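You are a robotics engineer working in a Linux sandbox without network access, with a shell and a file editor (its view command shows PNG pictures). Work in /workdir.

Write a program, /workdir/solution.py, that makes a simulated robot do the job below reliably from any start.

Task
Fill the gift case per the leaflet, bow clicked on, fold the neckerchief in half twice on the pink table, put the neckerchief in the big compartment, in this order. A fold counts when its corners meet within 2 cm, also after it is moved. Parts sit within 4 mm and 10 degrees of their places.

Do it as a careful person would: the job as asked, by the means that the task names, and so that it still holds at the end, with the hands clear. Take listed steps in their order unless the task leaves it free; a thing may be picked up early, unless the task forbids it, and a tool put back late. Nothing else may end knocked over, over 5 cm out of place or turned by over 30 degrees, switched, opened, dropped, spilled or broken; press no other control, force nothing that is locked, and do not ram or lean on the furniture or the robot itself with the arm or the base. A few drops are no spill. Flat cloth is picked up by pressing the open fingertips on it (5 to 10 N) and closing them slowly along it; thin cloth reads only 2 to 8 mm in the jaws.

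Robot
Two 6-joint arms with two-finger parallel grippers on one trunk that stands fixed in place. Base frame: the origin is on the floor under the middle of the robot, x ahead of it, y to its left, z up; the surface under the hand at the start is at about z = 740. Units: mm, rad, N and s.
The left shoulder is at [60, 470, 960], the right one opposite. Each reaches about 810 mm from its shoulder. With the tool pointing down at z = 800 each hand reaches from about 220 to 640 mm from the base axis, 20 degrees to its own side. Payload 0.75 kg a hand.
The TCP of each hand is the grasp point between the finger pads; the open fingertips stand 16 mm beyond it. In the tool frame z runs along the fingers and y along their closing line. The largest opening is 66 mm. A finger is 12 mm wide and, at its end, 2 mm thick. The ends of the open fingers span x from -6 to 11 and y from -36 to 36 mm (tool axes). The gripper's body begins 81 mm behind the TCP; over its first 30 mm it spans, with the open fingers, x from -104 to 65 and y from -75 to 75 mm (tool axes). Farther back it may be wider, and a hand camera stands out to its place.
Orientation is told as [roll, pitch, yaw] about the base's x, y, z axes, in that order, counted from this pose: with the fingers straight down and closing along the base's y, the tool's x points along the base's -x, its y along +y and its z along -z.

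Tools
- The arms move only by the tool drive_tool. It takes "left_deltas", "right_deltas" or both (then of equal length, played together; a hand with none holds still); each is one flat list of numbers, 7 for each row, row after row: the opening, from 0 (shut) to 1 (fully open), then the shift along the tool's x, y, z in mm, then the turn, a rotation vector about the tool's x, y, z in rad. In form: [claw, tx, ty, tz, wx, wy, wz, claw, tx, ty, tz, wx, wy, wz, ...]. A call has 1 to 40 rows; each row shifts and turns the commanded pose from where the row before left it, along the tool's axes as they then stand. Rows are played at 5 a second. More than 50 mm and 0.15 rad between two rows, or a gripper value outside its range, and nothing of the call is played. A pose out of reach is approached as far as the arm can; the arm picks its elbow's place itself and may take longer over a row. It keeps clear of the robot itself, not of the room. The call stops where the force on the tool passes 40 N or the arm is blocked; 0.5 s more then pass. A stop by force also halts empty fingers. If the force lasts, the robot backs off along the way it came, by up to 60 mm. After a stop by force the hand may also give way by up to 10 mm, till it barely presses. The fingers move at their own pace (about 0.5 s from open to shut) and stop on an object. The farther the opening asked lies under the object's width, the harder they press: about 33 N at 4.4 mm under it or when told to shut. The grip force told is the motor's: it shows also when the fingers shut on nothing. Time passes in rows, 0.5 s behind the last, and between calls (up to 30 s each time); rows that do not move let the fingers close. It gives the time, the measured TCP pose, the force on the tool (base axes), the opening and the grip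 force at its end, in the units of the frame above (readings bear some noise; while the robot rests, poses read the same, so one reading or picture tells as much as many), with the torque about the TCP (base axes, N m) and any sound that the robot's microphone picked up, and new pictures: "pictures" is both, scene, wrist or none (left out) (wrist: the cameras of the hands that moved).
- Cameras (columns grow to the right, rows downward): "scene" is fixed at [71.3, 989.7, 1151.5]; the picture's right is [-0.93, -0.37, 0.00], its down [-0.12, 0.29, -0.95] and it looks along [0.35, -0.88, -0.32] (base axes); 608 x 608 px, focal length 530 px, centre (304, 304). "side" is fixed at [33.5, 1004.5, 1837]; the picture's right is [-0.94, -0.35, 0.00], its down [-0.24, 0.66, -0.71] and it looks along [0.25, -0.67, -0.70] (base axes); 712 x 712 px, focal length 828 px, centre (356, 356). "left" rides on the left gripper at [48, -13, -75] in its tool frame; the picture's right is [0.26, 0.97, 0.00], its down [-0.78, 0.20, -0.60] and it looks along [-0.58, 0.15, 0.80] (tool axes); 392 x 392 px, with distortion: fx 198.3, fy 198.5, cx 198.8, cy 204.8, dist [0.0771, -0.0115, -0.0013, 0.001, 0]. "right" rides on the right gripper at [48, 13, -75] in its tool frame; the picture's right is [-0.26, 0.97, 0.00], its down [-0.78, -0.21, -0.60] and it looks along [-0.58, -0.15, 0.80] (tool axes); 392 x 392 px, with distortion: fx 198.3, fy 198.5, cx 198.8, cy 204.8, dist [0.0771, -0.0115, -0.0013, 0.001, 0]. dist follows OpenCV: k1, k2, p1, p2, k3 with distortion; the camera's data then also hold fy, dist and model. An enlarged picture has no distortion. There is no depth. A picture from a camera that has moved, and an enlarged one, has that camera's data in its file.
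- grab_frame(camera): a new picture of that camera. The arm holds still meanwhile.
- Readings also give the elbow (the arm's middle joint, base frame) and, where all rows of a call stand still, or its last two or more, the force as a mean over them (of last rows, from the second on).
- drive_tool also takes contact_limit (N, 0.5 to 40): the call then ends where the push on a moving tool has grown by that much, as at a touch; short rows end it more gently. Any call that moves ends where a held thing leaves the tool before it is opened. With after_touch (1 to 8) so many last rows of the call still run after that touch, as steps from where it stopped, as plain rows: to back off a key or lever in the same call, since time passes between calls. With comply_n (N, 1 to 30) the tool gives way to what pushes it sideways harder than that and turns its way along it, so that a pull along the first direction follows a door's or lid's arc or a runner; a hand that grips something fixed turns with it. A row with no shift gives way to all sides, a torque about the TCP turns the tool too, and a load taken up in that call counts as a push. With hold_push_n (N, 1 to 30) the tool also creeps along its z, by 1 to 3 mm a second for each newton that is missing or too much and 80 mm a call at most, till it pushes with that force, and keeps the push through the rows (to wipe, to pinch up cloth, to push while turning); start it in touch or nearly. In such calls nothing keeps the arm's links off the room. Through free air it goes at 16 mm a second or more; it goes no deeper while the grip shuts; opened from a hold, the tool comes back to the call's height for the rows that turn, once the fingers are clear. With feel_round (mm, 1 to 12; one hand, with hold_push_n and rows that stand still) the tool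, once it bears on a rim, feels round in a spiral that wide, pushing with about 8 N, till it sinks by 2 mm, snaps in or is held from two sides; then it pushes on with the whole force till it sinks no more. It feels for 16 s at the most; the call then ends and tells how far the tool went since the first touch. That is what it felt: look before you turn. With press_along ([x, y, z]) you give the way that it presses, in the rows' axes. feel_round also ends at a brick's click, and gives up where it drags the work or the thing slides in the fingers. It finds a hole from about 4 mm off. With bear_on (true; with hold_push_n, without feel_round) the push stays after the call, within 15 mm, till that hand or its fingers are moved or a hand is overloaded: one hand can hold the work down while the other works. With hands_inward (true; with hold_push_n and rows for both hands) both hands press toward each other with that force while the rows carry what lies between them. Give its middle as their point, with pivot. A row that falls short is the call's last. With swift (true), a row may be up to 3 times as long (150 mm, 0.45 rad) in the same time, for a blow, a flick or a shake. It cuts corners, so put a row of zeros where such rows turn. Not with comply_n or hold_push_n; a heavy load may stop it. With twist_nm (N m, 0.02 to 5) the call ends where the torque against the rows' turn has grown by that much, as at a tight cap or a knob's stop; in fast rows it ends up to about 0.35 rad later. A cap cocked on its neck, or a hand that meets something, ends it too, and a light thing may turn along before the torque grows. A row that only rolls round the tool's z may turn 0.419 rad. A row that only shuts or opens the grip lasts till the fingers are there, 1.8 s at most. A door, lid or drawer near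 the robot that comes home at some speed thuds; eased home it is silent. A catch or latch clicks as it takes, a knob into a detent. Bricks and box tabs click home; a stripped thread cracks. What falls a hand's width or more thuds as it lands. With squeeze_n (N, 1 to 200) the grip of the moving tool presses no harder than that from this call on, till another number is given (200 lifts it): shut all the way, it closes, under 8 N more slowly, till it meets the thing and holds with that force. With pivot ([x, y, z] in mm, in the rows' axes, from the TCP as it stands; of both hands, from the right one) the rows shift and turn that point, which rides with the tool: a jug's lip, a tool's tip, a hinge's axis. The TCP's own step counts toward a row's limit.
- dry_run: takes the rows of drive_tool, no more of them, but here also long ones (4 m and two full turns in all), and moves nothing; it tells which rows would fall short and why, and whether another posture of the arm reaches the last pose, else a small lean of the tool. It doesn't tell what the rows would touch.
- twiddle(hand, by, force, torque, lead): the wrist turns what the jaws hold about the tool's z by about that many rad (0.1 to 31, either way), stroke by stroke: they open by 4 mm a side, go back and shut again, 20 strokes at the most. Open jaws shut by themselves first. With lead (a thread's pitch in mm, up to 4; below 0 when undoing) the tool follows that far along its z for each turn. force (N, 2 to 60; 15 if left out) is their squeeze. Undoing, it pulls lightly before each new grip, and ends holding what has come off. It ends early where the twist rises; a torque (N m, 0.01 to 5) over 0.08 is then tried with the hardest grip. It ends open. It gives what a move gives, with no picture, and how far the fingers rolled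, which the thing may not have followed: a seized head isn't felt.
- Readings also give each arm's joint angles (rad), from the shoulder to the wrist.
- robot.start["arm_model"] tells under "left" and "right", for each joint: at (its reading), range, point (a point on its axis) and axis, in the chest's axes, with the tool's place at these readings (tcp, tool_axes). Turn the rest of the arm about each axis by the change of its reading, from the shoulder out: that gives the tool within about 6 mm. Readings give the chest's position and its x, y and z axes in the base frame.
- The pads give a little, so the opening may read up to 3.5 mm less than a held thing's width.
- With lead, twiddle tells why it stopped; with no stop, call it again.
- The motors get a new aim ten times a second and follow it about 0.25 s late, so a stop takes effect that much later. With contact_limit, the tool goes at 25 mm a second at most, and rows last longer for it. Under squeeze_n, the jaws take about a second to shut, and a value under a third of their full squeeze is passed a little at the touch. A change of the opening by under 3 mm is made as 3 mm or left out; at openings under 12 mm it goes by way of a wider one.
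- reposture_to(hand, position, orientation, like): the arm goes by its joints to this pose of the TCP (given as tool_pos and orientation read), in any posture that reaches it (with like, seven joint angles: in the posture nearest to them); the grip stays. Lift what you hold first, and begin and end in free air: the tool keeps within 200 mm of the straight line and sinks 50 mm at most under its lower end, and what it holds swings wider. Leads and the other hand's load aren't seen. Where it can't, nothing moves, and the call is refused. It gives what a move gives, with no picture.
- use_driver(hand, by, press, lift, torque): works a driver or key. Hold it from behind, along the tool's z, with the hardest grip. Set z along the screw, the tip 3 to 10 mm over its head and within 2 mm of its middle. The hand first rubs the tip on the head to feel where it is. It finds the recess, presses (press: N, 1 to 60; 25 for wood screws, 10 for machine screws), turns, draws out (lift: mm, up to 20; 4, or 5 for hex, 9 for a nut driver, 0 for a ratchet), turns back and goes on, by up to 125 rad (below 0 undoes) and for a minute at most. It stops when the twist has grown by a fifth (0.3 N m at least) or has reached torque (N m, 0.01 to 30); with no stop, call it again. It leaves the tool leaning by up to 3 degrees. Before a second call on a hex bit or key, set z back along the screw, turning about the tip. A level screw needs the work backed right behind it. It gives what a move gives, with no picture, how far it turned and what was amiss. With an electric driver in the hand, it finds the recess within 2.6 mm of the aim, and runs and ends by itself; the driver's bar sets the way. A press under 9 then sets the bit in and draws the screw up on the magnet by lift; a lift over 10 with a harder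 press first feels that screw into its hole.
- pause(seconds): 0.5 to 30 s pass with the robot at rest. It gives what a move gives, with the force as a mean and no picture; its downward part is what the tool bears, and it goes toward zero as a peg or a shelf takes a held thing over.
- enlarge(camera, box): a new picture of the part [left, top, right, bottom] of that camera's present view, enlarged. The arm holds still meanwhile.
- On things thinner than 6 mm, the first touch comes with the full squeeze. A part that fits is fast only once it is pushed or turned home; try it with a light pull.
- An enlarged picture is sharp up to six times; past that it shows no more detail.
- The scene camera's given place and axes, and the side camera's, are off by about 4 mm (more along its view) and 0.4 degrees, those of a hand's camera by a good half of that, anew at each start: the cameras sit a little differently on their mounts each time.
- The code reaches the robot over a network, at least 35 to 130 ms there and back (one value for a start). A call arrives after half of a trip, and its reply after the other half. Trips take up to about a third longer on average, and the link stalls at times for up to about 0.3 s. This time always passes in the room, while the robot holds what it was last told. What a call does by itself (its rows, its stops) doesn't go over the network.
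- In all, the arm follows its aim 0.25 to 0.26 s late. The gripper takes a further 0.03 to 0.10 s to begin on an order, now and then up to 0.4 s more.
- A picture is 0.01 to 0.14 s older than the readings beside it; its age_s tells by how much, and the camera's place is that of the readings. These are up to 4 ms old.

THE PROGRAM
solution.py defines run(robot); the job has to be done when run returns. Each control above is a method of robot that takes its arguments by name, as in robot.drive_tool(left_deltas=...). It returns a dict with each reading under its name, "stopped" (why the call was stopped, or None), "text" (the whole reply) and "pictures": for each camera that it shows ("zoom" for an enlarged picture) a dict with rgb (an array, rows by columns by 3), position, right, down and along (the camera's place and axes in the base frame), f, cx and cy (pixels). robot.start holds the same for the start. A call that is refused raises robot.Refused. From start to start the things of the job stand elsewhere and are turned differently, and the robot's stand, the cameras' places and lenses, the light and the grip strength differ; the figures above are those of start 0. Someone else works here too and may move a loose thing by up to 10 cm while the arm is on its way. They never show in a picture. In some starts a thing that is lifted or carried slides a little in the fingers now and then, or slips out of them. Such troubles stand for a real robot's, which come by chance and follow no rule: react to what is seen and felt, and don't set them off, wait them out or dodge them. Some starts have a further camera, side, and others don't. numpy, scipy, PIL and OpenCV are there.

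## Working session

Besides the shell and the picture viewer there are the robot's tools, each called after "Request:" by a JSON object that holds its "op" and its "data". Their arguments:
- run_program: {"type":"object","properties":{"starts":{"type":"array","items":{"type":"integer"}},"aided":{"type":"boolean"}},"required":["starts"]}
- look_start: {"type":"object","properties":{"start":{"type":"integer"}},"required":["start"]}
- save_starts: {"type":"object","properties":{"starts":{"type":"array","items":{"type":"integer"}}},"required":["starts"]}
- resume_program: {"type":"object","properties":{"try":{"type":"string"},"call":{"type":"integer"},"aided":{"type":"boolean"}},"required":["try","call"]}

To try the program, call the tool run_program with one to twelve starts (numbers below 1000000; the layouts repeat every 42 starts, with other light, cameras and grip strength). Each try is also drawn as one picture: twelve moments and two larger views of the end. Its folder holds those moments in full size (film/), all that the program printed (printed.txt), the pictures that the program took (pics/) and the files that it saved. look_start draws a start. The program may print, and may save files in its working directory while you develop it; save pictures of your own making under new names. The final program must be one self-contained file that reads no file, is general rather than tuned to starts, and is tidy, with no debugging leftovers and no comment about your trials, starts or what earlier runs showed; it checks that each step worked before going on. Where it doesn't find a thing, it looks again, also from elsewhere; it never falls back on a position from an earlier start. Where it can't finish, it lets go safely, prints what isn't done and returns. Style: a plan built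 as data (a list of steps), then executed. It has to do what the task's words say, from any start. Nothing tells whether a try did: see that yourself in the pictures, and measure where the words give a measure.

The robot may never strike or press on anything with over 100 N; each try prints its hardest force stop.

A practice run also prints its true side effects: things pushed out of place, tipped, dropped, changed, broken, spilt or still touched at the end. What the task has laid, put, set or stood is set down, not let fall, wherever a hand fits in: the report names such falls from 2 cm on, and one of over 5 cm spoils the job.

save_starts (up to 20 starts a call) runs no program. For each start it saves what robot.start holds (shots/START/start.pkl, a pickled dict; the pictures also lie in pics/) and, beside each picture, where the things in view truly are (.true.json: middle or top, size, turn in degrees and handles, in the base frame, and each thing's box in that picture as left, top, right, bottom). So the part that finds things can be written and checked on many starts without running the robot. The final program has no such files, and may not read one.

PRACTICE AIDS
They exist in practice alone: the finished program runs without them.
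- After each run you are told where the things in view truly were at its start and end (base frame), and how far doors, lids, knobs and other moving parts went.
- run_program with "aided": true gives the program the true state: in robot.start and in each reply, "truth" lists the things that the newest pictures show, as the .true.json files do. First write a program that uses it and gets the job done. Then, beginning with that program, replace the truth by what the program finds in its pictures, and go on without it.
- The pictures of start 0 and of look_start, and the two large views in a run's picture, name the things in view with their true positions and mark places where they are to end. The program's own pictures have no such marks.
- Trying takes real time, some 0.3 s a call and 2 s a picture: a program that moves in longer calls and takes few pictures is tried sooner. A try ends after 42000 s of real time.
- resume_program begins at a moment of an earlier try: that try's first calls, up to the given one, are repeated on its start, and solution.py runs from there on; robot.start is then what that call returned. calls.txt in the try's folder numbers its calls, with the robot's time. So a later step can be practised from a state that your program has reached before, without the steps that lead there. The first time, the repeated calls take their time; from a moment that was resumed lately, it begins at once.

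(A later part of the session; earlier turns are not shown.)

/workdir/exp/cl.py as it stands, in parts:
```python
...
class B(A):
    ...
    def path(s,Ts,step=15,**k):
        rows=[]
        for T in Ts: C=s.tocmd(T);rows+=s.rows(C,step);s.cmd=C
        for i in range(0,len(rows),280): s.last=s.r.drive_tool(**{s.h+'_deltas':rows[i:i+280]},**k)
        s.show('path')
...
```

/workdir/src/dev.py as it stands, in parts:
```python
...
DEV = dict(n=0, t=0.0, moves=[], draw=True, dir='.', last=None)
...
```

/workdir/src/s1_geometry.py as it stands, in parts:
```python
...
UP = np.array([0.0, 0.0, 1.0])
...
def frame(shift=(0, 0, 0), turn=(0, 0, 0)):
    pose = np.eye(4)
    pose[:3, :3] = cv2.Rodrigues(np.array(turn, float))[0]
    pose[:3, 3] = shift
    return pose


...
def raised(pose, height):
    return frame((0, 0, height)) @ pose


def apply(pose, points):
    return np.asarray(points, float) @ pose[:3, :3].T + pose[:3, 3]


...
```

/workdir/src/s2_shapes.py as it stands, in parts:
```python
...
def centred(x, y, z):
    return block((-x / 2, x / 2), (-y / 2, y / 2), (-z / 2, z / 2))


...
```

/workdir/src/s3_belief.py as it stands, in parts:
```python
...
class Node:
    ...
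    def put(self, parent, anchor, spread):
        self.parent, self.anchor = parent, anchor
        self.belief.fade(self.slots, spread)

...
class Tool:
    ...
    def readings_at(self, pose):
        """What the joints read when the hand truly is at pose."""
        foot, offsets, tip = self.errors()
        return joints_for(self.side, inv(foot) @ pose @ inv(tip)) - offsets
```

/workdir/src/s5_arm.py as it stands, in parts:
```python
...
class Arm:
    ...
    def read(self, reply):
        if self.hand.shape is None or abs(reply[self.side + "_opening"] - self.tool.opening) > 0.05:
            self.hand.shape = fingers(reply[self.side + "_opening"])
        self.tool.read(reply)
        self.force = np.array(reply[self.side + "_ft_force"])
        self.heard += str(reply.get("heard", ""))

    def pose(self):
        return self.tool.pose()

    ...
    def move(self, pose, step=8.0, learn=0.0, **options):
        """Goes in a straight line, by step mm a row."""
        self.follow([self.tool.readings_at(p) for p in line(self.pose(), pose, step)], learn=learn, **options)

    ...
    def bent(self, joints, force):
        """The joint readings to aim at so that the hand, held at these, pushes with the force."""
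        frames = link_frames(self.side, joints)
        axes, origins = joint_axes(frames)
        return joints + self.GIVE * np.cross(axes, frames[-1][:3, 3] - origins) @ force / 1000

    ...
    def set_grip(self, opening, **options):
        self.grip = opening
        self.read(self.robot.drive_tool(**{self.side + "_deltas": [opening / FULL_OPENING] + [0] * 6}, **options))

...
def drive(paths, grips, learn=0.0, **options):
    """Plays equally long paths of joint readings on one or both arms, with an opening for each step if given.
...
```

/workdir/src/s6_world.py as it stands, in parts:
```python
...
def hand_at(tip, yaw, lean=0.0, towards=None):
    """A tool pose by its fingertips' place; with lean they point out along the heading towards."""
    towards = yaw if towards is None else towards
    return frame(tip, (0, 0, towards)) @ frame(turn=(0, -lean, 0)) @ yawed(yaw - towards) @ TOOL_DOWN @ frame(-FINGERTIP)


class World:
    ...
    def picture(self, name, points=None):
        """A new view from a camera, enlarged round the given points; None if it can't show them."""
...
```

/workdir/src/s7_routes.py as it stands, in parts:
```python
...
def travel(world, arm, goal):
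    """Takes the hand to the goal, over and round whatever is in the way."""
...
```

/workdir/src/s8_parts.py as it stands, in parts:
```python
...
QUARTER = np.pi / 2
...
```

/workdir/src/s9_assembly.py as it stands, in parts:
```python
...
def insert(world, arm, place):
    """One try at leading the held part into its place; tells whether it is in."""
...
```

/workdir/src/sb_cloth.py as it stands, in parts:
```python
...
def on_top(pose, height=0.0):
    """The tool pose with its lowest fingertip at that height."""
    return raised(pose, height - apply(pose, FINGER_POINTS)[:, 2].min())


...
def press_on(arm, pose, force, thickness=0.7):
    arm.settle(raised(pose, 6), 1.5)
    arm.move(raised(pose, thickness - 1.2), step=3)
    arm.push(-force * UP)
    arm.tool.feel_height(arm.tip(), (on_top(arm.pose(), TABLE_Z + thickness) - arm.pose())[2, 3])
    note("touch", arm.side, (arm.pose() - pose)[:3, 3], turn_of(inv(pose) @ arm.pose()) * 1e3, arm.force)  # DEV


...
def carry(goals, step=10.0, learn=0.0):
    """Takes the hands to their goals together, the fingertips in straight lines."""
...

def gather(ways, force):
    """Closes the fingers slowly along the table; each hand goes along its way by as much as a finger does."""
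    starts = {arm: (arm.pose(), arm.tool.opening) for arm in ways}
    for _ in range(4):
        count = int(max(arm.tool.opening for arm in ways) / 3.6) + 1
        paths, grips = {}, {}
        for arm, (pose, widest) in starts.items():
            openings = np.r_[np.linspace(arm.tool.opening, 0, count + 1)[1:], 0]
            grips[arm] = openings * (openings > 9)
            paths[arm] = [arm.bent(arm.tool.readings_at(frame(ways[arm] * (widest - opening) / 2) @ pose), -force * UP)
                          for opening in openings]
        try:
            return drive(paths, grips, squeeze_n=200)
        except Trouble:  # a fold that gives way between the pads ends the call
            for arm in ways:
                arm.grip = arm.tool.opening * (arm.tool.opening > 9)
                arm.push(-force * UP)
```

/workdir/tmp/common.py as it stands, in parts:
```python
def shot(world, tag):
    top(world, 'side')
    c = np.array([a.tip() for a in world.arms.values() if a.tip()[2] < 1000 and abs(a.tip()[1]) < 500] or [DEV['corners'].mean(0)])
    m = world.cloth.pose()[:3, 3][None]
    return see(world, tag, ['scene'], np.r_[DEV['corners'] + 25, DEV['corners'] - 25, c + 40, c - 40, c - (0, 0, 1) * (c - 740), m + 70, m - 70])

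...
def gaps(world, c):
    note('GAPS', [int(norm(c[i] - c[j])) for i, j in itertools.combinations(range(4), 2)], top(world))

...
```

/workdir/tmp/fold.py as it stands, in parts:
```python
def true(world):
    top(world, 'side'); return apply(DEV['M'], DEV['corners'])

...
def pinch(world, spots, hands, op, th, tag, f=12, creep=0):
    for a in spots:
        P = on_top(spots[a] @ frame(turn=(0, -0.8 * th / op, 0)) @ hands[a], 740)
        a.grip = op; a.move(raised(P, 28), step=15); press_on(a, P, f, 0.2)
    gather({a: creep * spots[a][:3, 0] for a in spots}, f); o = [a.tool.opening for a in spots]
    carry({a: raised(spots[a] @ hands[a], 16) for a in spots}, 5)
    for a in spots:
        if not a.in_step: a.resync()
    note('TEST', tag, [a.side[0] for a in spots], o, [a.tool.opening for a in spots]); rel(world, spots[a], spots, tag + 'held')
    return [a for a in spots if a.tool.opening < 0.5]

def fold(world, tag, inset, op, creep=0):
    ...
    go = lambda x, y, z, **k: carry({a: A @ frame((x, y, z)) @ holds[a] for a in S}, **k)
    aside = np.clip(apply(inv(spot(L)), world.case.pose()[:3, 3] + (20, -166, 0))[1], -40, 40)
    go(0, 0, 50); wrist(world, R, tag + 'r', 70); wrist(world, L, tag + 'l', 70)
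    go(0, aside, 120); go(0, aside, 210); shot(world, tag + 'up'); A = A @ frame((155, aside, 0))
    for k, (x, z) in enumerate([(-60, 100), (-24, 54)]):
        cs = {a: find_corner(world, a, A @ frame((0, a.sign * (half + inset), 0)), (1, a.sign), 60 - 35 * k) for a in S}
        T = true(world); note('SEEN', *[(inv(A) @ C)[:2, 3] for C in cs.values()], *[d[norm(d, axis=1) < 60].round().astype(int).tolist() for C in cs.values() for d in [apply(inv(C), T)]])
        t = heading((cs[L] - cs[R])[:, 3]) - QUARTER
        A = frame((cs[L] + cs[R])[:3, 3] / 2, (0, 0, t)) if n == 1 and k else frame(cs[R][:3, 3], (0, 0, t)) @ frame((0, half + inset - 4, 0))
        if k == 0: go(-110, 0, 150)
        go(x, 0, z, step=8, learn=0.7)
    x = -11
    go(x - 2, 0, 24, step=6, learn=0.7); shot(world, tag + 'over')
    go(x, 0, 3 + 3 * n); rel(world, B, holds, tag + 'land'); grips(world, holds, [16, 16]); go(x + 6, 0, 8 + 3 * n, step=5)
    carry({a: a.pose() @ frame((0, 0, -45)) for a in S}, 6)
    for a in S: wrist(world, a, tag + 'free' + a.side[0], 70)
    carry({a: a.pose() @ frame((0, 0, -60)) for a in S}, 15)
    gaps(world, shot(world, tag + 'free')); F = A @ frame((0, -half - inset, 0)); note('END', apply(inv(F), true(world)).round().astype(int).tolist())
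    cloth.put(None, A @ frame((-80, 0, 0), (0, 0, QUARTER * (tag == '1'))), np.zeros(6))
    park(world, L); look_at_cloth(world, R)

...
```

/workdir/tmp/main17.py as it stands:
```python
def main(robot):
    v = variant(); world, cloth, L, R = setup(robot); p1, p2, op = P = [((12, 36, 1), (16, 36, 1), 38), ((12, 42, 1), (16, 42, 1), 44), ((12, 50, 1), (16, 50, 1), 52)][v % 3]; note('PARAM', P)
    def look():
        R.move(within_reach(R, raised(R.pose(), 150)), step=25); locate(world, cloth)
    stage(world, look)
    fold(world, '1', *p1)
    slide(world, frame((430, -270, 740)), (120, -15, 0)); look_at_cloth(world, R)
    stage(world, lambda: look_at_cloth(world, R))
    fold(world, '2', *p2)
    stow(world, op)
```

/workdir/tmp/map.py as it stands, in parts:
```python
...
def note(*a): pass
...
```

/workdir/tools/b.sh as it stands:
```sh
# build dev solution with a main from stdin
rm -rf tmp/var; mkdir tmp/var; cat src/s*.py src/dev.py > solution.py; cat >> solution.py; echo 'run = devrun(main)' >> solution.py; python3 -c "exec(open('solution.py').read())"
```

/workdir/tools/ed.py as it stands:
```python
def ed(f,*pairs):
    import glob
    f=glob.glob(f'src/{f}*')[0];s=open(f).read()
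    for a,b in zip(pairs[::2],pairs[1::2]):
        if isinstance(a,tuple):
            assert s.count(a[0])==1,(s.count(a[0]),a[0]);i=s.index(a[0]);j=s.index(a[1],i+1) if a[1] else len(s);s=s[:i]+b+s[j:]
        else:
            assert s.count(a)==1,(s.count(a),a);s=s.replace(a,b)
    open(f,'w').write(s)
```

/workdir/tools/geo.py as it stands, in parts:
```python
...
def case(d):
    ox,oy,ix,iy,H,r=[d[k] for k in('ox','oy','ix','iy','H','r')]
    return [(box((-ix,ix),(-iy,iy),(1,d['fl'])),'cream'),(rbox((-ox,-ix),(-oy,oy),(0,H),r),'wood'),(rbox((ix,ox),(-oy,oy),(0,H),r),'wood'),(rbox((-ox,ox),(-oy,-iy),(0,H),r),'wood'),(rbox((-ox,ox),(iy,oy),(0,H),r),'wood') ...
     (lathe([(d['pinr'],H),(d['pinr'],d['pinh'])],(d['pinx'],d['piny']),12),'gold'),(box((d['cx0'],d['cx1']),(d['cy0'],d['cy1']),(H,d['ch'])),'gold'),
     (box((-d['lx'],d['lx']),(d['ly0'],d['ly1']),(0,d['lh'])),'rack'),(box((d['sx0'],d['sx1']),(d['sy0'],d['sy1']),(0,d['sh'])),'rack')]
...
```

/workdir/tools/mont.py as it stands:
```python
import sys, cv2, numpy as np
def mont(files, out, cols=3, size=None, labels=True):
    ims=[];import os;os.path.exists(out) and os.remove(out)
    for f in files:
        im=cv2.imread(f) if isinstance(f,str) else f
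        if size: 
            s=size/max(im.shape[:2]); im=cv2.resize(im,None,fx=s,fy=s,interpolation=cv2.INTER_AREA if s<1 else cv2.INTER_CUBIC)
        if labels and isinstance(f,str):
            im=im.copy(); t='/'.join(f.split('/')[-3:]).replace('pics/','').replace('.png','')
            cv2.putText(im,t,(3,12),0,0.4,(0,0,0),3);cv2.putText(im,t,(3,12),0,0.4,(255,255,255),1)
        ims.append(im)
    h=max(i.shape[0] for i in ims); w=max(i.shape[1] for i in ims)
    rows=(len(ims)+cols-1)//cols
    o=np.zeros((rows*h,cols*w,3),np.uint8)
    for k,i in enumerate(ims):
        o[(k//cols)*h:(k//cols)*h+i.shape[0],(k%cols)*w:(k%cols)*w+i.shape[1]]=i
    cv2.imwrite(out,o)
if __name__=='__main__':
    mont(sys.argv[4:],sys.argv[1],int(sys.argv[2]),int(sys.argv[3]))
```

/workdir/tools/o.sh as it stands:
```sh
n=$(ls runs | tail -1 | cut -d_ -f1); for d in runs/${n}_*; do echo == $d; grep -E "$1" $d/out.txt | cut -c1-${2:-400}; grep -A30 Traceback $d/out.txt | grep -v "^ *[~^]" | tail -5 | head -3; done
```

View /workdir/tmp/m.png

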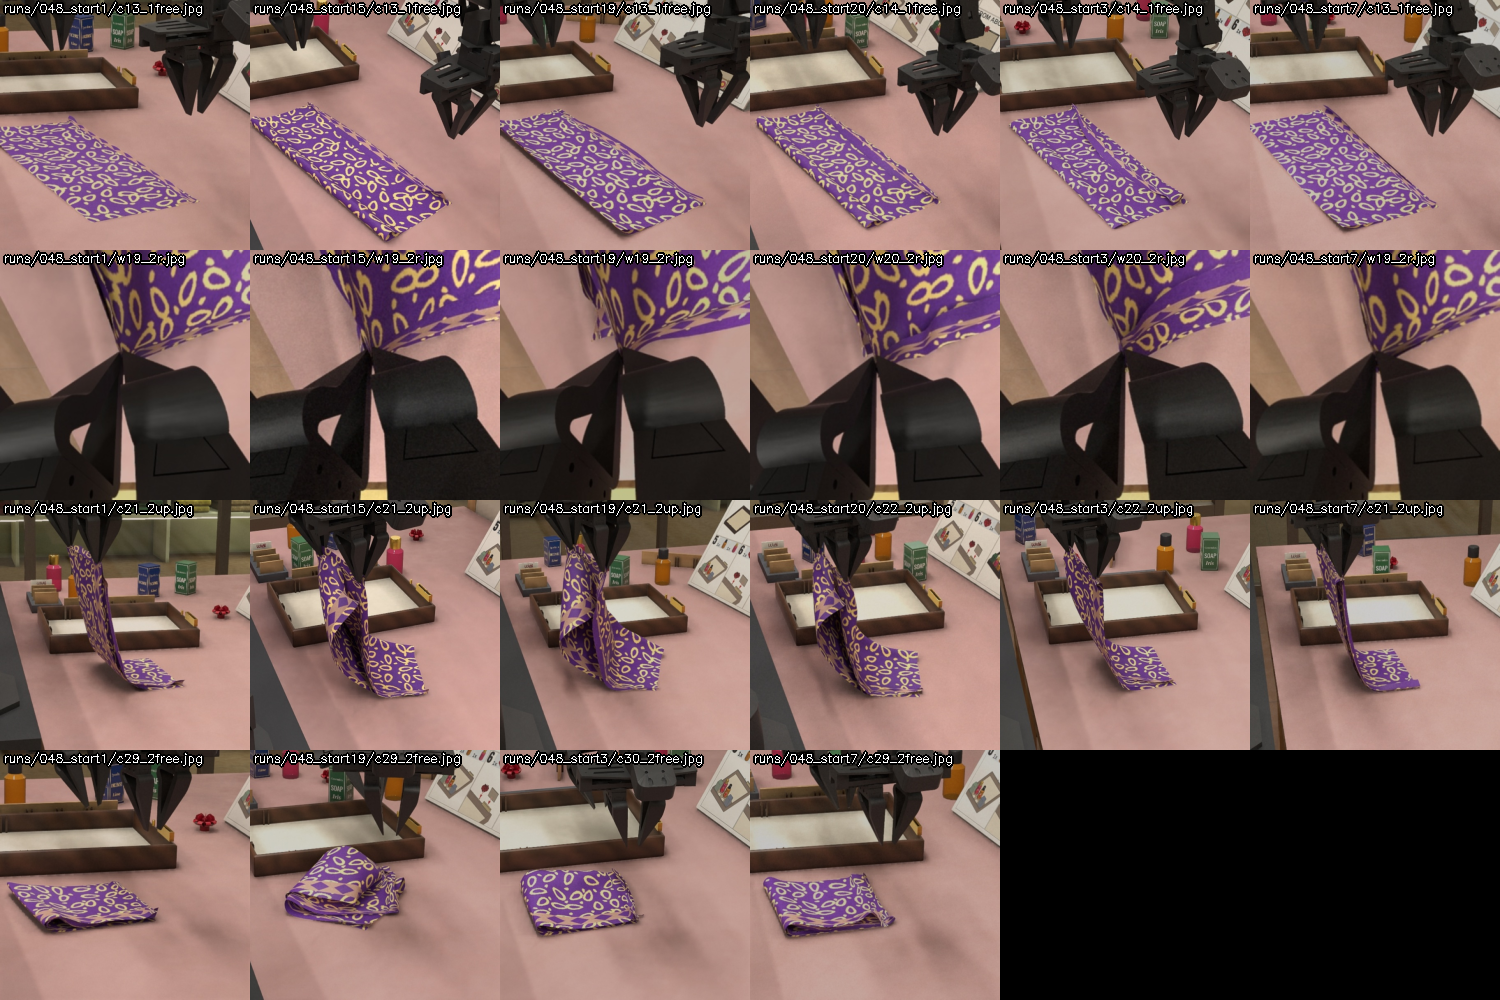

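```bash
cd /workdir && python3 - <<'E'
import sys; sys.path.insert(0,'tools')
from ed import ed
ed('sb', ('def gather(', None), '''def gather(strokes, force):
    """Closes the fingers slowly along the table; a stroke gives the hand's pose for each opening."""
    for _ in range(4):
        count = int(max(arm.tool.opening for arm in strokes) / 3.0) + 1
        paths, grips = {}, {}
        for arm, stroke in strokes.items():
            openings = np.r_[np.linspace(arm.tool.opening, 0, count + 1)[1:], 0]
            grips[arm] = openings * (openings > 9)
            paths[arm] = [arm.bent(arm.tool.readings_at(stroke(opening)), -force * UP) for opening in openings]
        try:
            return drive(paths, grips, squeeze_n=200)
        except Trouble:  # a fold that gives way between the pads ends the call
            for arm in strokes:
                arm.grip = arm.tool.opening * (arm.tool.opening > 9)
''')
s=open('tmp/fold.py').read()
i=s.index("    for a in spots:\n        P = on_top"); j=s.index("; o = [a.tool.opening for a in spots]")
s=s[:i]+'''    def stroke(a, o):
        o = max(o, 8)
        return on_top(spots[a] @ frame((creep * (op - o) / 2, 0, 0), (0, -min((0.3 + 0.5 * th + 0.7 * (1 - o / op)) / o, 0.17), 0)) @ hands[a], 740.2)
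    for a in spots:
        P = stroke(a, op)
        a.grip = op; a.move(raised(P, 28), step=15); press_on(a, P, f, 0.2)
    gather({a: functools.partial(stroke, a) for a in spots}, f)'''+s[j:]
s=s.replace("carry({a: raised(spots[a] @ hands[a], 16) for a in spots}, 5)","carry({a: raised(spots[a] @ frame((creep * op / 2, 0, 0)) @ hands[a], 16) for a in spots}, 5)")
s=s.replace("frame((cs[L] + cs[R])[:3, 3] / 2, (0, 0, t)) if","frame((cs[L] + cs[R])[:3, 3] / 2, (0, 0, t)) @ frame((0, -4, 0)) if")
open('tmp/fold.py','w').write(s)
s=open('tmp/main17.py').read()
i=s.index('[((12'); j=s.index('; note(')
s=s[:i]+"[((17, 34, 1), (19, 38, 1), 38), ((17, 34, 0.5), (19, 38, 0.5), 38)][v % 2]"+s[j:]
open('tmp/main17.py','w').write(s)
E
cat tmp/common.py tmp/fold.py tmp/main17.py | sh tools/b.sh
```

```text
(no output)
```

Request:
{"op": "run_program", "data": {"starts": [1,3,7,15,19,20], "aided": true}}

```text
start 1: the program ran to its end; ended at 390 s after 233 calls; force stops 0; side effects: none; picture: runs/049_start1/film.png
truly, at the start (base frame, mm): long divider middle [415.0, 202.0, 765.0], turned 0.0 degrees; short divider middle [285.0, 333.0, 765.0], turned -90.0 degrees; short divider middle [285.0, 297.0, 765.0], turned -90.0 degrees; short divider middle [285.0, 261.0, 765.0], turned -90.0 degrees; greeting card middle [285.0, 369.0, 767.0], turned 0.0 degrees; soap box middle [642.0, 387.0, 779.0], turned -51.0 degrees; rose water bottle middle [327.0, 462.0, 785.0], turned -22.0 degrees; amber oil bottle middle [364.0, 338.0, 785.0], turned 147.0 degrees; incense box middle [543.0, 365.0, 779.0], turned -153.0 degrees; red bow middle [650.0, 154.0, 752.0], turned 178.0 degrees; neckerchief middle [415.0, -256.0, 740.0], its own corners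 [[257.0, -75.0, 740.0], [234.0, -414.0, 740.0], [573.0, -437.0, 740.0], [596.0, -98.0, 740.0]], 100% lying open; pink table top [580.0, -70.0, 740.0], turned -90.0 degrees; big compartment top [447.0, 45.0, 746.0], turned -90.0 degrees; gift case middle [415.0, 45.0, 765.0], turned -90.0 degrees
truly, at the end (base frame, mm): long divider middle [415.0, 202.0, 765.0], turned 0.0 degrees; short divider middle [285.0, 333.0, 765.0], turned -90.0 degrees; short divider middle [285.0, 297.0, 765.0], turned -90.0 degrees; short divider middle [285.0, 261.0, 765.0], turned -90.0 degrees; greeting card middle [285.0, 369.0, 767.0], turned 0.0 degrees; soap box middle [642.0, 387.0, 779.0], turned -51.0 degrees; rose water bottle middle [327.0, 462.0, 785.0], turned -22.0 degrees; amber oil bottle middle [364.0, 338.0, 785.0], turned 147.0 degrees; incense box middle [543.0, 365.0, 779.0], turned -153.0 degrees; red bow middle [650.0, 154.0, 752.0], turned 178.0 degrees; neckerchief middle [426.0, 84.0, 749.0], its own corners [[366.0, 25.0, 746.0], [370.0, 13.0, 761.0], [364.0, 14.0, 753.0], [363.0, 27.0, 746.0]], 21% lying open; pink table top [580.0, -70.0, 740.0], turned -90.0 degrees; big compartment top [427.0, 66.0, 746.0], turned -90.0 degrees; gift case middle [395.0, 66.0, 765.0], turned -90.0 degrees; gift case leaflet middle [800.0, -11.0, 873.0], turned -89.0 degrees

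start 3: the program ran to its end; ended at 417 s after 235 calls; force stops 0; side effects: none; picture: runs/049_start3/film.png
truly, at the start (base frame, mm): long divider middle [468.0, 384.0, 759.0], turned -105.0 degrees; short divider middle [285.0, 333.0, 765.0], turned -90.0 degrees; short divider middle [285.0, 297.0, 765.0], turned -90.0 degrees; short divider middle [285.0, 261.0, 765.0], turned -90.0 degrees; greeting card middle [285.0, 369.0, 767.0], turned 0.0 degrees; soap box middle [658.0, 245.0, 779.0], turned 167.0 degrees; rose water bottle middle [659.0, 353.0, 785.0], turned -116.0 degrees; amber oil bottle middle [554.0, 239.0, 785.0], turned -101.0 degrees; incense box middle [275.0, 497.0, 779.0], turned 113.0 degrees; red bow middle [359.0, 325.0, 752.0], turned -66.0 degrees; neckerchief middle [482.0, -276.0, 740.0], its own corners [[321.0, -97.0, 740.0], [303.0, -437.0, 740.0], [643.0, -455.0, 740.0], [661.0, -115.0, 740.0]], 100% lying open; pink table top [580.0, -70.0, 740.0], turned -90.0 degrees; big compartment top [447.0, 45.0, 746.0], turned -90.0 degrees; gift case middle [415.0, 45.0, 765.0], turned -90.0 degrees
truly, at the end (base frame, mm): long divider middle [468.0, 384.0, 759.0], turned -105.0 degrees; short divider middle [285.0, 333.0, 765.0], turned -90.0 degrees; short divider middle [285.0, 297.0, 765.0], turned -90.0 degrees; short divider middle [285.0, 261.0, 765.0], turned -90.0 degrees; greeting card middle [285.0, 369.0, 767.0], turned 0.0 degrees; soap box middle [658.0, 245.0, 779.0], turned 167.0 degrees; rose water bottle middle [659.0, 353.0, 785.0], turned -116.0 degrees; amber oil bottle middle [554.0, 239.0, 785.0], turned -101.0 degrees; incense box middle [275.0, 497.0, 779.0], turned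 113.0 degrees; red bow middle [359.0, 325.0, 752.0], turned -66.0 degrees; neckerchief middle [422.0, 84.0, 751.0], its own corners [[360.0, 26.0, 748.0], [356.0, 34.0, 758.0], [344.0, 38.0, 748.0], [356.0, 27.0, 746.0]], 21% lying open; pink table top [580.0, -70.0, 740.0], turned -90.0 degrees; big compartment top [428.0, 64.0, 746.0], turned -90.0 degrees; gift case middle [397.0, 64.0, 765.0], turned -90.0 degrees; gift case leaflet middle [781.0, -74.0, 873.0], turned -79.0 degrees

start 7: the program ran to its end; ended at 395 s after 233 calls; force stops 0; side effects: none; picture: runs/049_start7/film.png
truly, at the start (base frame, mm): long divider middle [415.0, 202.0, 765.0], turned 0.0 degrees; short divider middle [285.0, 333.0, 765.0], turned -90.0 degrees; short divider middle [285.0, 297.0, 765.0], turned -90.0 degrees; short divider middle [285.0, 261.0, 765.0], turned -90.0 degrees; greeting card middle [285.0, 369.0, 767.0], turned 0.0 degrees; soap box middle [471.0, 279.0, 779.0], turned 174.0 degrees; rose water bottle middle [379.0, 380.0, 785.0], turned -135.0 degrees; amber oil bottle middle [669.0, 220.0, 785.0], turned -114.0 degrees; incense box middle [470.0, 474.0, 779.0], turned -65.0 degrees; red bow middle [510.0, 358.0, 752.0], turned -21.0 degrees; neckerchief middle [431.0, -298.0, 740.0], its own corners [[276.0, -114.0, 740.0], [247.0, -453.0, 740.0], [586.0, -482.0, 740.0], [615.0, -143.0, 740.0]], 100% lying open; pink table top [580.0, -70.0, 740.0], turned -90.0 degrees; big compartment top [447.0, 45.0, 746.0], turned -90.0 degrees; gift case middle [415.0, 45.0, 765.0], turned -90.0 degrees
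truly, at the end (base frame, mm): long divider middle [415.0, 202.0, 765.0], turned 0.0 degrees; short divider middle [285.0, 333.0, 765.0], turned -90.0 degrees; short divider middle [285.0, 297.0, 765.0], turned -90.0 degrees; short divider middle [285.0, 261.0, 765.0], turned -90.0 degrees; greeting card middle [285.0, 369.0, 767.0], turned 0.0 degrees; soap box middle [471.0, 279.0, 779.0], turned 174.0 degrees; rose water bottle middle [379.0, 380.0, 785.0], turned -135.0 degrees; amber oil bottle middle [669.0, 220.0, 785.0], turned -114.0 degrees; incense box middle [470.0, 474.0, 779.0], turned -65.0 degrees; red bow middle [510.0, 358.0, 752.0], turned -21.0 degrees; neckerchief middle [425.0, 88.0, 750.0], its own corners [[364.0, 53.0, 746.0], [373.0, 3.0, 746.0], [359.0, 13.0, 748.0], [362.0, 59.0, 746.0]], 22% lying open; pink table top [580.0, -70.0, 740.0], turned -90.0 degrees; big compartment top [427.0, 65.0, 746.0], turned -90.0 degrees; gift case middle [396.0, 65.0, 765.0], turned -90.0 degrees; gift case leaflet middle [771.0, -46.0, 873.0], turned -81.0 degrees

start 15: the program ran to its end; ended at 417 s after 244 calls; force stops 0; side effects: none; picture: runs/049_start15/film.png
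truly, at the start (base frame, mm): long divider middle [415.0, 202.0, 765.0], turned 0.0 degrees; short divider middle [285.0, 333.0, 765.0], turned -90.0 degrees; short divider middle [285.0, 297.0, 765.0], turned -90.0 degrees; short divider middle [285.0, 261.0, 765.0], turned -90.0 degrees; greeting card middle [285.0, 369.0, 767.0], turned 0.0 degrees; soap box middle [363.0, 285.0, 779.0], turned -167.0 degrees; rose water bottle middle [553.0, 192.0, 785.0], turned -76.0 degrees; amber oil bottle middle [384.0, 429.0, 785.0], turned -11.0 degrees; incense box middle [482.0, 398.0, 779.0], turned 25.0 degrees; red bow middle [695.0, 371.0, 752.0], turned -23.0 degrees; neckerchief middle [421.0, -315.0, 740.0], its own corners [[247.0, -149.0, 740.0], [255.0, -489.0, 740.0], [595.0, -481.0, 740.0], [587.0, -141.0, 740.0]], 100% lying open; pink table top [580.0, -70.0, 740.0], turned -90.0 degrees; big compartment top [447.0, 45.0, 746.0], turned -90.0 degrees; gift case middle [415.0, 45.0, 765.0], turned -90.0 degrees
truly, at the end (base frame, mm): long divider middle [415.0, 202.0, 765.0], turned 0.0 degrees; short divider middle [285.0, 333.0, 765.0], turned -90.0 degrees; short divider middle [285.0, 297.0, 765.0], turned -90.0 degrees; short divider middle [285.0, 261.0, 765.0], turned -90.0 degrees; greeting card middle [285.0, 369.0, 767.0], turned 0.0 degrees; soap box middle [363.0, 285.0, 779.0], turned -167.0 degrees; rose water bottle middle [553.0, 192.0, 785.0], turned -76.0 degrees; amber oil bottle middle [384.0, 429.0, 785.0], turned -11.0 degrees; incense box middle [482.0, 398.0, 779.0], turned 25.0 degrees; red bow middle [695.0, 371.0, 752.0], turned -23.0 degrees; neckerchief middle [427.0, 76.0, 751.0], its own corners [[356.0, 36.0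, 746.0], [364.0, 22.0, 763.0], [360.0, 20.0, 752.0], [367.0, 29.0, 746.0]], 20% lying open; pink table top [580.0, -70.0, 740.0], turned -90.0 degrees; big compartment top [427.0, 66.0, 746.0], turned -90.0 degrees; gift case middle [395.0, 66.0, 765.0], turned -90.0 degrees; gift case leaflet middle [812.0, -68.0, 873.0], turned -87.0 degrees

start 19: the program ran to its end; ended at 391 s after 232 calls; force stops 0; side effects: none; picture: runs/049_start19/film.png
truly, at the start (base frame, mm): long divider middle [701.0, 384.0, 759.0], turned -32.0 degrees; short divider middle [285.0, 333.0, 765.0], turned -90.0 degrees; short divider middle [285.0, 297.0, 765.0], turned -90.0 degrees; short divider middle [285.0, 261.0, 765.0], turned -90.0 degrees; greeting card middle [285.0, 369.0, 767.0], turned 0.0 degrees; soap box middle [492.0, 258.0, 779.0], turned 45.0 degrees; rose water bottle middle [439.0, 463.0, 785.0], turned -157.0 degrees; amber oil bottle middle [607.0, 260.0, 785.0], turned -116.0 degrees; incense box middle [372.0, 492.0, 779.0], turned -172.0 degrees; red bow middle [512.0, 401.0, 752.0], turned -109.0 degrees; neckerchief middle [397.0, -314.0, 740.0], its own corners [[220.0, -152.0, 740.0], [235.0, -491.0, 740.0], [574.0, -476.0, 740.0], [559.0, -137.0, 740.0]], 100% lying open; pink table top [580.0, -70.0, 740.0], turned -90.0 degrees; big compartment top [447.0, 45.0, 746.0], turned -90.0 degrees; gift case middle [415.0, 45.0, 765.0], turned -90.0 degrees
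truly, at the end (base frame, mm): long divider middle [701.0, 384.0, 759.0], turned -32.0 degrees; short divider middle [285.0, 333.0, 765.0], turned -90.0 degrees; short divider middle [285.0, 297.0, 765.0], turned -90.0 degrees; short divider middle [285.0, 261.0, 765.0], turned -90.0 degrees; greeting card middle [285.0, 369.0, 767.0], turned 0.0 degrees; soap box middle [492.0, 258.0, 779.0], turned 45.0 degrees; rose water bottle middle [439.0, 463.0, 785.0], turned -157.0 degrees; amber oil bottle middle [607.0, 260.0, 785.0], turned -116.0 degrees; incense box middle [372.0, 492.0, 779.0], turned -172.0 degrees; red bow middle [512.0, 401.0, 752.0], turned -109.0 degrees; neckerchief middle [423.0, 74.0, 749.0], its own corners [[365.0, 10.0, 746.0], [355.0, -1.0, 749.0], [365.0, 2.0, 747.0], [362.0, 11.0, 746.0]], 21% lying open; pink table top [580.0, -70.0, 740.0], turned -90.0 degrees; big compartment top [428.0, 64.0, 746.0], turned -90.0 degrees; gift case middle [396.0, 64.0, 765.0], turned -90.0 degrees; gift case leaflet middle [787.0, 34.0, 873.0], turned -82.0 degrees

start 20: the program ran to its end; ended at 397 s after 237 calls; force stops 0; side effects: none; picture: runs/049_start20/film.png
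truly, at the start (base frame, mm): long divider middle [415.0, 202.0, 765.0], turned 0.0 degrees; short divider middle [285.0, 333.0, 765.0], turned -90.0 degrees; short divider middle [285.0, 297.0, 765.0], turned -90.0 degrees; short divider middle [285.0, 261.0, 765.0], turned -90.0 degrees; greeting card middle [285.0, 369.0, 767.0], turned 0.0 degrees; soap box middle [561.0, 194.0, 779.0], turned -171.0 degrees; rose water bottle middle [462.0, 304.0, 785.0], turned 156.0 degrees; amber oil bottle middle [530.0, 323.0, 785.0], turned -127.0 degrees; incense box middle [375.0, 356.0, 779.0], turned 113.0 degrees; red bow middle [551.0, 477.0, 752.0], turned 33.0 degrees; neckerchief middle [440.0, -288.0, 740.0], its own corners [[225.0, -181.0, 740.0], [333.0, -503.0, 740.0], [655.0, -395.0, 740.0], [547.0, -73.0, 740.0]], 100% lying open; pink table top [580.0, -70.0, 740.0], turned -90.0 degrees; big compartment top [447.0, 45.0, 746.0], turned -90.0 degrees; gift case middle [415.0, 45.0, 765.0], turned -90.0 degrees; gift case leaflet middle [766.0, 148.0, 873.0], turned -79.0 degrees
truly, at the end (base frame, mm): long divider middle [415.0, 202.0, 765.0], turned 0.0 degrees; short divider middle [285.0, 333.0, 765.0], turned -90.0 degrees; short divider middle [285.0, 297.0, 765.0], turned -90.0 degrees; short divider middle [285.0, 261.0, 765.0], turned -90.0 degrees; greeting card middle [285.0, 369.0, 767.0], turned 0.0 degrees; soap box middle [561.0, 194.0, 779.0], turned -171.0 degrees; rose water bottle middle [462.0, 304.0, 785.0], turned 156.0 degrees; amber oil bottle middle [530.0, 323.0, 785.0], turned -127.0 degrees; incense box middle [375.0, 356.0, 779.0], turned 113.0 degrees; red bow middle [551.0, 477.0, 752.0], turned 33.0 degrees;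 neckerchief middle [425.0, 83.0, 749.0], its own corners [[362.0, 20.0, 746.0], [376.0, 10.0, 758.0], [371.0, 11.0, 753.0], [364.0, 20.0, 746.0]], 21% lying open; pink table top [580.0, -70.0, 740.0], turned -90.0 degrees; big compartment top [426.0, 69.0, 746.0], turned -90.0 degrees; gift case middle [395.0, 69.0, 765.0], turned -90.0 degrees; gift case leaflet middle [766.0, 148.0, 873.0], turned -79.0 degrees
```

```bash
cd /workdir && sh tools/o.sh 'PARAM|TEST|END|FLAT|[12]held|GAPS..[0-9]{1,2},' 90
```

```text
== runs/049_start1
97 PARAM ((17, 34, 1), (19, 38, 1), 38)
144 TEST 1 ['r', 'l'] [1.8, 1.6] [1.8, 1.6]
144 REL 1held [[-1, -12, 7]] [[-1, 11, -1]] tips 30 13
170 END [[-13, 337, 1], [5, 8, 1], [1, 1, 0], [-10, 340, 0]]
234 FLAT [329.5 149.2] [[166, -75, 1], [-163, -84, 1], [-170, -79, 0], [167, -78, 0]] 12.2
264 TEST 2 ['r', 'l'] [1.8, 1.8] [1.8, 1.8]
264 REL 2held [[-12, -20, 2], [-2, -18, -1]] [] tips 25 11
290 GAPS [17, 6, 4, 12, 19, 7] 16
290 END [[-3, 3, 0], [3, 8, 16], [-1, 2, 6], [-5, -1, 0]]
355 GAPS [17, 7, 5, 12, 19, 7] 16
373 TEST 3 ['r'] [3.1] [3.4]
380 GAPS [19, 7, 3, 13, 21, 9] 79
390 GAPS [19, 13, 3, 10, 21, 14] 24
== runs/049_start15
93 PARAM ((17, 34, 0.5), (19, 38, 0.5), 38)
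140 TEST 1 ['r', 'l'] [1.6, 0.0] [1.6, 0.0]
140 REL 1held [[-3, -12, 8]] [[-10, 8, -11]] tips 30 23
158 TEST 1 ['l'] [1.6] [1.6]
158 REL 1held [[-1, 8, 0]] tips 20
186 END [[6, 330, 0], [8, 5, 0], [-2, 1, 0], [0, 342, 0]]
252 FLAT [323.7 161.1] [[156, -68, 0], [-170, -63, 1], [-172, -53, 0], [166, -61, 0]] 13.3
282 TEST 2 ['r', 'l'] [1.9, 1.9] [1.9, 1.9]
282 REL 2held [[-6, -18, 3], [-3, -10, 0]] [] tips 16 18
311 GAPS [21, 12, 9, 9, 18, 9] 48
311 END [[-7, 2, 0], [0, 10, 18], [0, 6, 9], [0, 9, 0]]
379 GAPS [21, 12, 12, 10, 17, 9] 41
398 TEST 3 ['r'] [2.6] [2.2]
406 GAPS [22, 15, 12, 11, 15, 9] 75
416 GAPS [23, 17, 13, 11, 18, 12] 40
== runs/049_start19
93 PARAM ((17, 34, 0.5), (19, 38, 0.5), 38)
140 TEST 1 ['r', 'l'] [1.7, 1.7] [1.7, 1.7]
140 REL 1held [[-2, -15, 6]] [[-1, 11, -1]] tips 30 21
166 END [[-2, 334, 1], [4, 1, 3], [-4, -3, 0], [2, 337, 0]]
228 FLAT [327.1 164.4] [[169, -61, 1], [-163, -78, 3], [-167, -71, 0], [171, -65, 0]] 13.0
261 TEST 2 ['r', 'l'] [1.9, 1.9] [1.7, 1.9]
261 REL 2held [[-6, -20, 11], [-2, -13, 0]] [] tips 28 23
287 GAPS [13, 5, 3, 15, 11, 6] 15
287 END [[-2, 5, 1], [7, -5, 5], [-6, 4, 4], [-1, 2, 0]]
356 GAPS [12, 4, 4, 13, 9, 5] 19
373 TEST 3 ['r'] [2.1] [2.1]
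381 GAPS [14, 7, 3, 10, 13, 8] 66
391 GAPS [15, 8, 3, 10, 14, 9] 33
== runs/049_start20
93 PARAM ((17, 34, 0.5), (19, 38, 0.5), 38)
142 TEST 1 ['r', 'l'] [1.5, 1.5] [1.5, 1.5]
142 REL 1held [[-2, -13, 4]] [[-2, 12, 2]] tips 30 19
169 END [[-8, 338, 8], [1, 7, 5], [-6, 1, 0], [-8, 340, 0]]
234 FLAT [332.3 148.3] [[167, -81, 8], [-165, -82, 5], [-169, -76, 0], [169, -81, 0]] 12.5
264 TEST 2 ['r', 'l'] [1.8, 1.8] [1.8, 1.5]
264 REL 2held [[-10, -16, 5], [-2, -14, -1]] [] tips 26 15
291 GAPS [15, 7, 1, 7, 15, 8] 14
291 END [[-3, 2, 0], [0, 9, 13], [-1, 4, 7], [-3, 1, 0]]
360 GAPS [13, 6, 2, 8, 15, 7] 13
378 TEST 3 ['r'] [2.1] [2.1]
386 GAPS [20, 13, 1, 7, 20, 13] 80
396 GAPS [20, 14, 2, 7, 19, 13] 30
== runs/049_start3
99 PARAM ((17, 34, 1), (19, 38, 1), 38)
148 TEST 1 ['r', 'l'] [1.6, 1.8] [1.6, 1.8]
148 REL 1held [[-1, -14, 5]] [[-2, 13, 0]] tips 30 12
177 END [[-6, 337, 7], [-2, 2, 10], [-1, -1, 0], [0, 339, 0]]
243 FLAT [330.8 153.4] [[170, -66, 7], [-165, -74, 10], [-167, -75, 0], [172, -72, 0]] 13.
280 TEST 2 ['r', 'l'] [1.8, 1.8] [1.8, 1.8]
280 REL 2held [[-6, -16, 2], [-2, -20, 0]] [] tips 25 17
309 GAPS [11, 12, 8, 11, 17, 11] 32
309 END [[0, 8, 6], [-8, 6, 15], [-9, -1, 6], [1, 2, 0]]
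380 GAPS [14, 11, 6, 11, 17, 8] 30
398 TEST 3 ['r'] [2.1] [2.1]
406 GAPS [14, 18, 4, 13, 13, 14] 82
416 GAPS [13, 20, 4, 16, 13, 16] 37
== runs/049_start7
93 PARAM ((17, 34, 1), (19, 38, 1), 38)
140 TEST 1 ['r', 'l'] [1.8, 1.6] [1.8, 1.4]
140 REL 1held [[-2, -13, 8]] [[-1, 11, 2]] tips 30 13
167 END [[-2, 336, 3], [-1, 2, 2], [-2, -2, 0], [-1, 338, 0]]
234 FLAT [328.3 145.5] [[168, -75, 4], [-165, -85, 2], [-170, -84, 0], [169, -75, 0]] 11.8
264 TEST 2 ['r', 'l'] [1.9, 1.6] [1.9, 1.6]
264 REL 2held [[-12, -12, 1], [-3, -19, -1]] [] tips 26 15
291 GAPS [40, 38, 11, 12, 35, 31] 21
291 END [[9, 10, 3], [-30, 17, 2], [-29, 4, 4], [2, 2, 0]]
357 GAPS [39, 37, 8, 13, 34, 30] 20
376 TEST 3 ['r'] [3.0] [3.0]
384 GAPS [33, 33, 6, 22, 38, 38] 81
394 GAPS [50, 40, 6, 17, 57, 46] 44
```

```bash
cd /workdir && sh tools/o.sh '2land|INCASE|STOP' 100; python3 tools/mont.py tmp/m.png 6 250 runs/049_start*/c*_2over.jpg runs/049_start*/w*_2freer.jpg runs/049_start*/c*_2free.jpg runs/049_start*/c*_3free.jpg
```

```text
== runs/049_start1
283 REL 2land [] [[4, -16, -10], [-10, -19, 7], [-4, -17, -1], [2, -19, -10]] tips 14 30
390 INCASE [[-29, -44, 6], [-25, -56, 21], [-31, -55, 13], [-32, -42, 6]]
== runs/049_start15
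140 STOP ['stopped in row 4 (left hand): the held thing left the tool; the commanded pose is now the
140 CARRY STOP [1.6, 0.0]
304 REL 2land [] [[1, -15, -10], [-8, -17, 2], [-5, -10, -1], [8, -11, -10]] tips 21 27
416 INCASE [[-39, -32, 6], [-31, -46, 23], [-35, -48, 12], [-28, -39, 6]]
== runs/049_start19
280 REL 2land [] [[8, -13, -7], [-6, -19, 13], [-3, -13, 1], [8, -17, -8]] tips 17 30
391 INCASE [[-30, -56, 6], [-40, -67, 9], [-30, -64, 7], [-33, -55, 6]]
== runs/049_start20
284 REL 2land [] [[7, -17, -9], [-9, -16, 6], [-3, -13, -1], [6, -18, -9]] tips 24 30
396 INCASE [[-32, -51, 6], [-18, -61, 18], [-23, -60, 13], [-30, -51, 6]]
== runs/049_start3
301 REL 2land [] [[11, -10, -7], [-7, -14, 0], [-2, -19, 0], [11, -16, -9]] tips 18 28
416 INCASE [[-37, -40, 8], [-41, -32, 18], [-53, -28, 8], [-41, -39, 6]]
== runs/049_start7
284 REL 2land [] [[20, -10, -10], [-11, -8, 3], [-4, -19, -1], [11, -18, -10]] tips 24 30
394 INCASE [[-30, -14, 6], [-21, -64, 6], [-35, -54, 8], [-32, -8, 6]]
```

View /workdir/tmp/m.png

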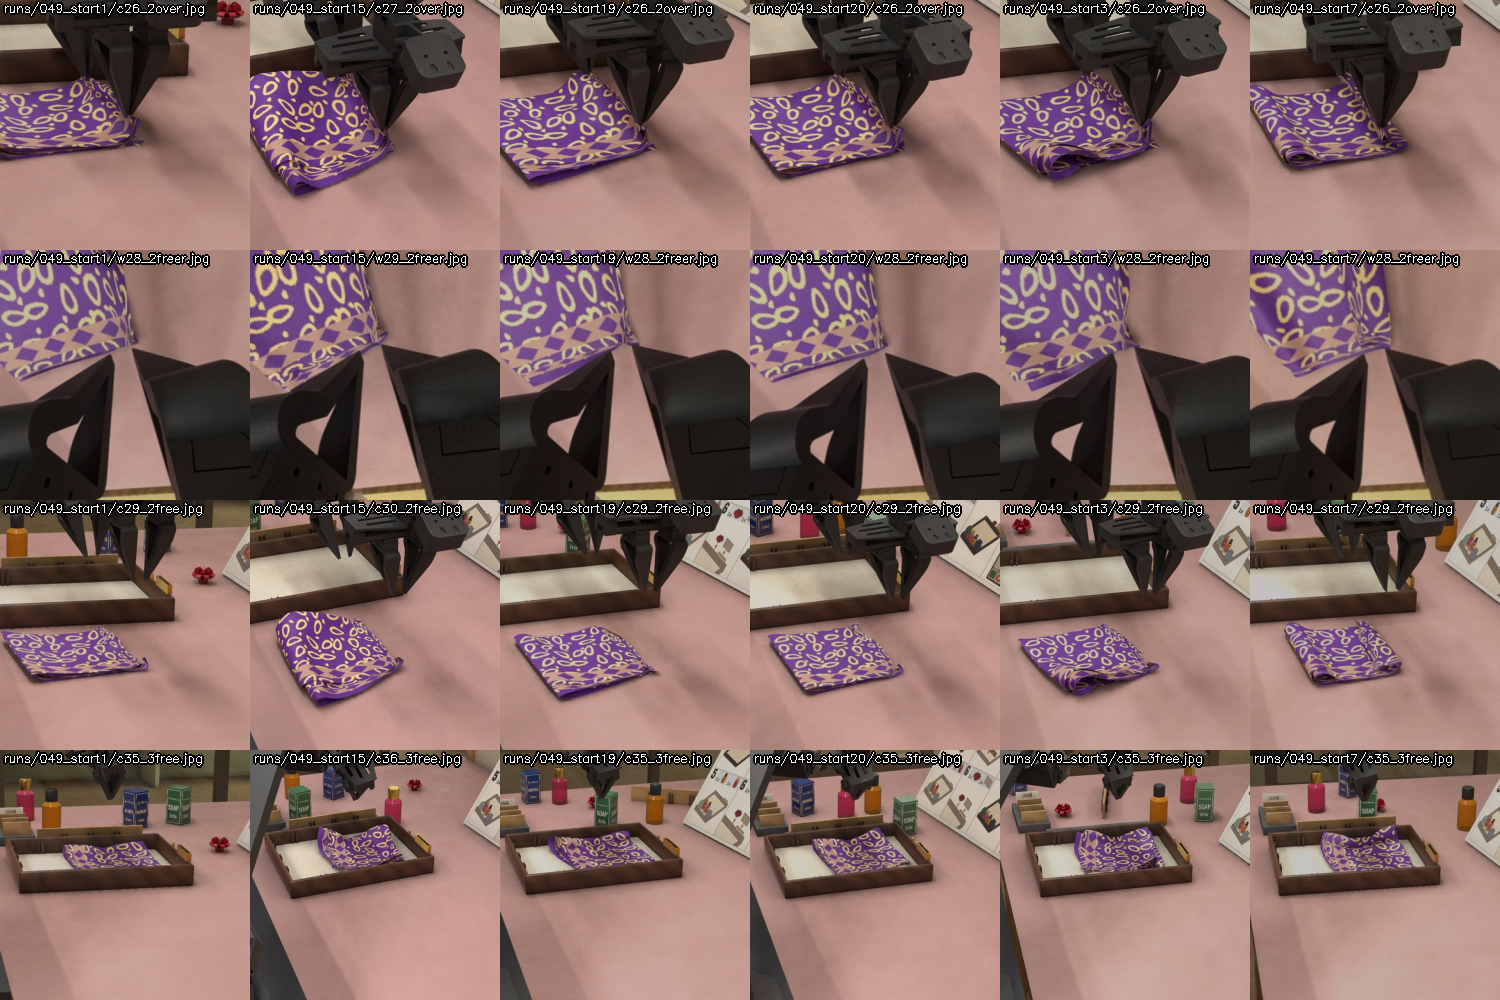

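```bash
cd /workdir && python3 - <<'E'
import sys; sys.path.insert(0,'tools')
from ed import ed
ed('sb', "def gather(strokes, force):", "def gather(strokes, force, shut=0.0, squeeze=200):",
 "grips[arm] = openings * (openings > 9)", "grips[arm] = np.where(openings > 9, openings, shut)",
 "squeeze_n=200", "squeeze_n=squeeze",
 "arm.grip = arm.tool.opening * (arm.tool.opening > 9)", "arm.grip = arm.tool.opening if arm.tool.opening > 9 else shut")
s=open('tmp/fold.py').read()
s=s.replace("for a in spots}, f)","for a in spots}, f, *DEV['shut'].get(tag, ()))")
s=s.replace("    cloth.put(None, A @ frame((-80","    zoom(world, tag + 'za', apply(F, (-20, 10, 0))); zoom(world, tag + 'zb', apply(F, (-130, 10, 0)))\n    cloth.put(None, A @ frame((-80")
s+='''
def zoom(world, tag, p):
    view = world.picture('scene', p + centred(60, 60, 2))
    cv2.imwrite('z_%s.jpg' % tag, np.uint8(np.clip(view.rgb[..., ::-1], 0, 255)))

def neaten(world, op=50, creep=0.5):
    R = world.arms['right']; K = world.case.pose(); c = apply(inv(K), true(world))
    A = K @ frame((c[:, 0].min() + 14, c[:, 1].min() - 10 + op / 2, 6), (0, 0, QUARTER)); hand = on_top(hand_at((0, 0, 0), -QUARTER))
    R.grip = op; travel(world, R, raised(A @ hand, 60)); pinch(world, {R: A}, {R: hand}, op, 3, '4', 10, creep)
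    A = A @ frame((creep * op / 2, 0, 0))
    carry({R: raised(A @ hand, 3)}); R.set_grip(14); carry({R: raised(A @ hand, 40)}, 5); carry({R: raised(A @ hand, 120)})
    gaps(world, shot(world, '4free')); note('INCASE', apply(inv(K), true(world)).round().astype(int).tolist())
'''
s=s.replace("@ hands[a], 740.2)","@ hands[a], spots[a][2, 3] + 0.2)")
open('tmp/fold.py','w').write(s)
s=open('tmp/main17.py').read()
i=s.index('p1, p2, op = P'); j=s.index('; note(')
s=s[:i]+"p1, p2, op = (17, 34, 0.5), (19, 38, 0.5), 38; P = DEV['shut'] = [{'1': (3.2,), '2': (4.2,)}, {'1': (2.2,), '2': (3,)}, {'1': (0, 4), '2': (0, 4)}][v % 3]"+s[j:]+"    neaten(world)\n"
open('tmp/main17.py','w').write(s)
E
cat tmp/common.py tmp/fold.py tmp/main17.py | sh tools/b.sh
```

```text
(no output)
```

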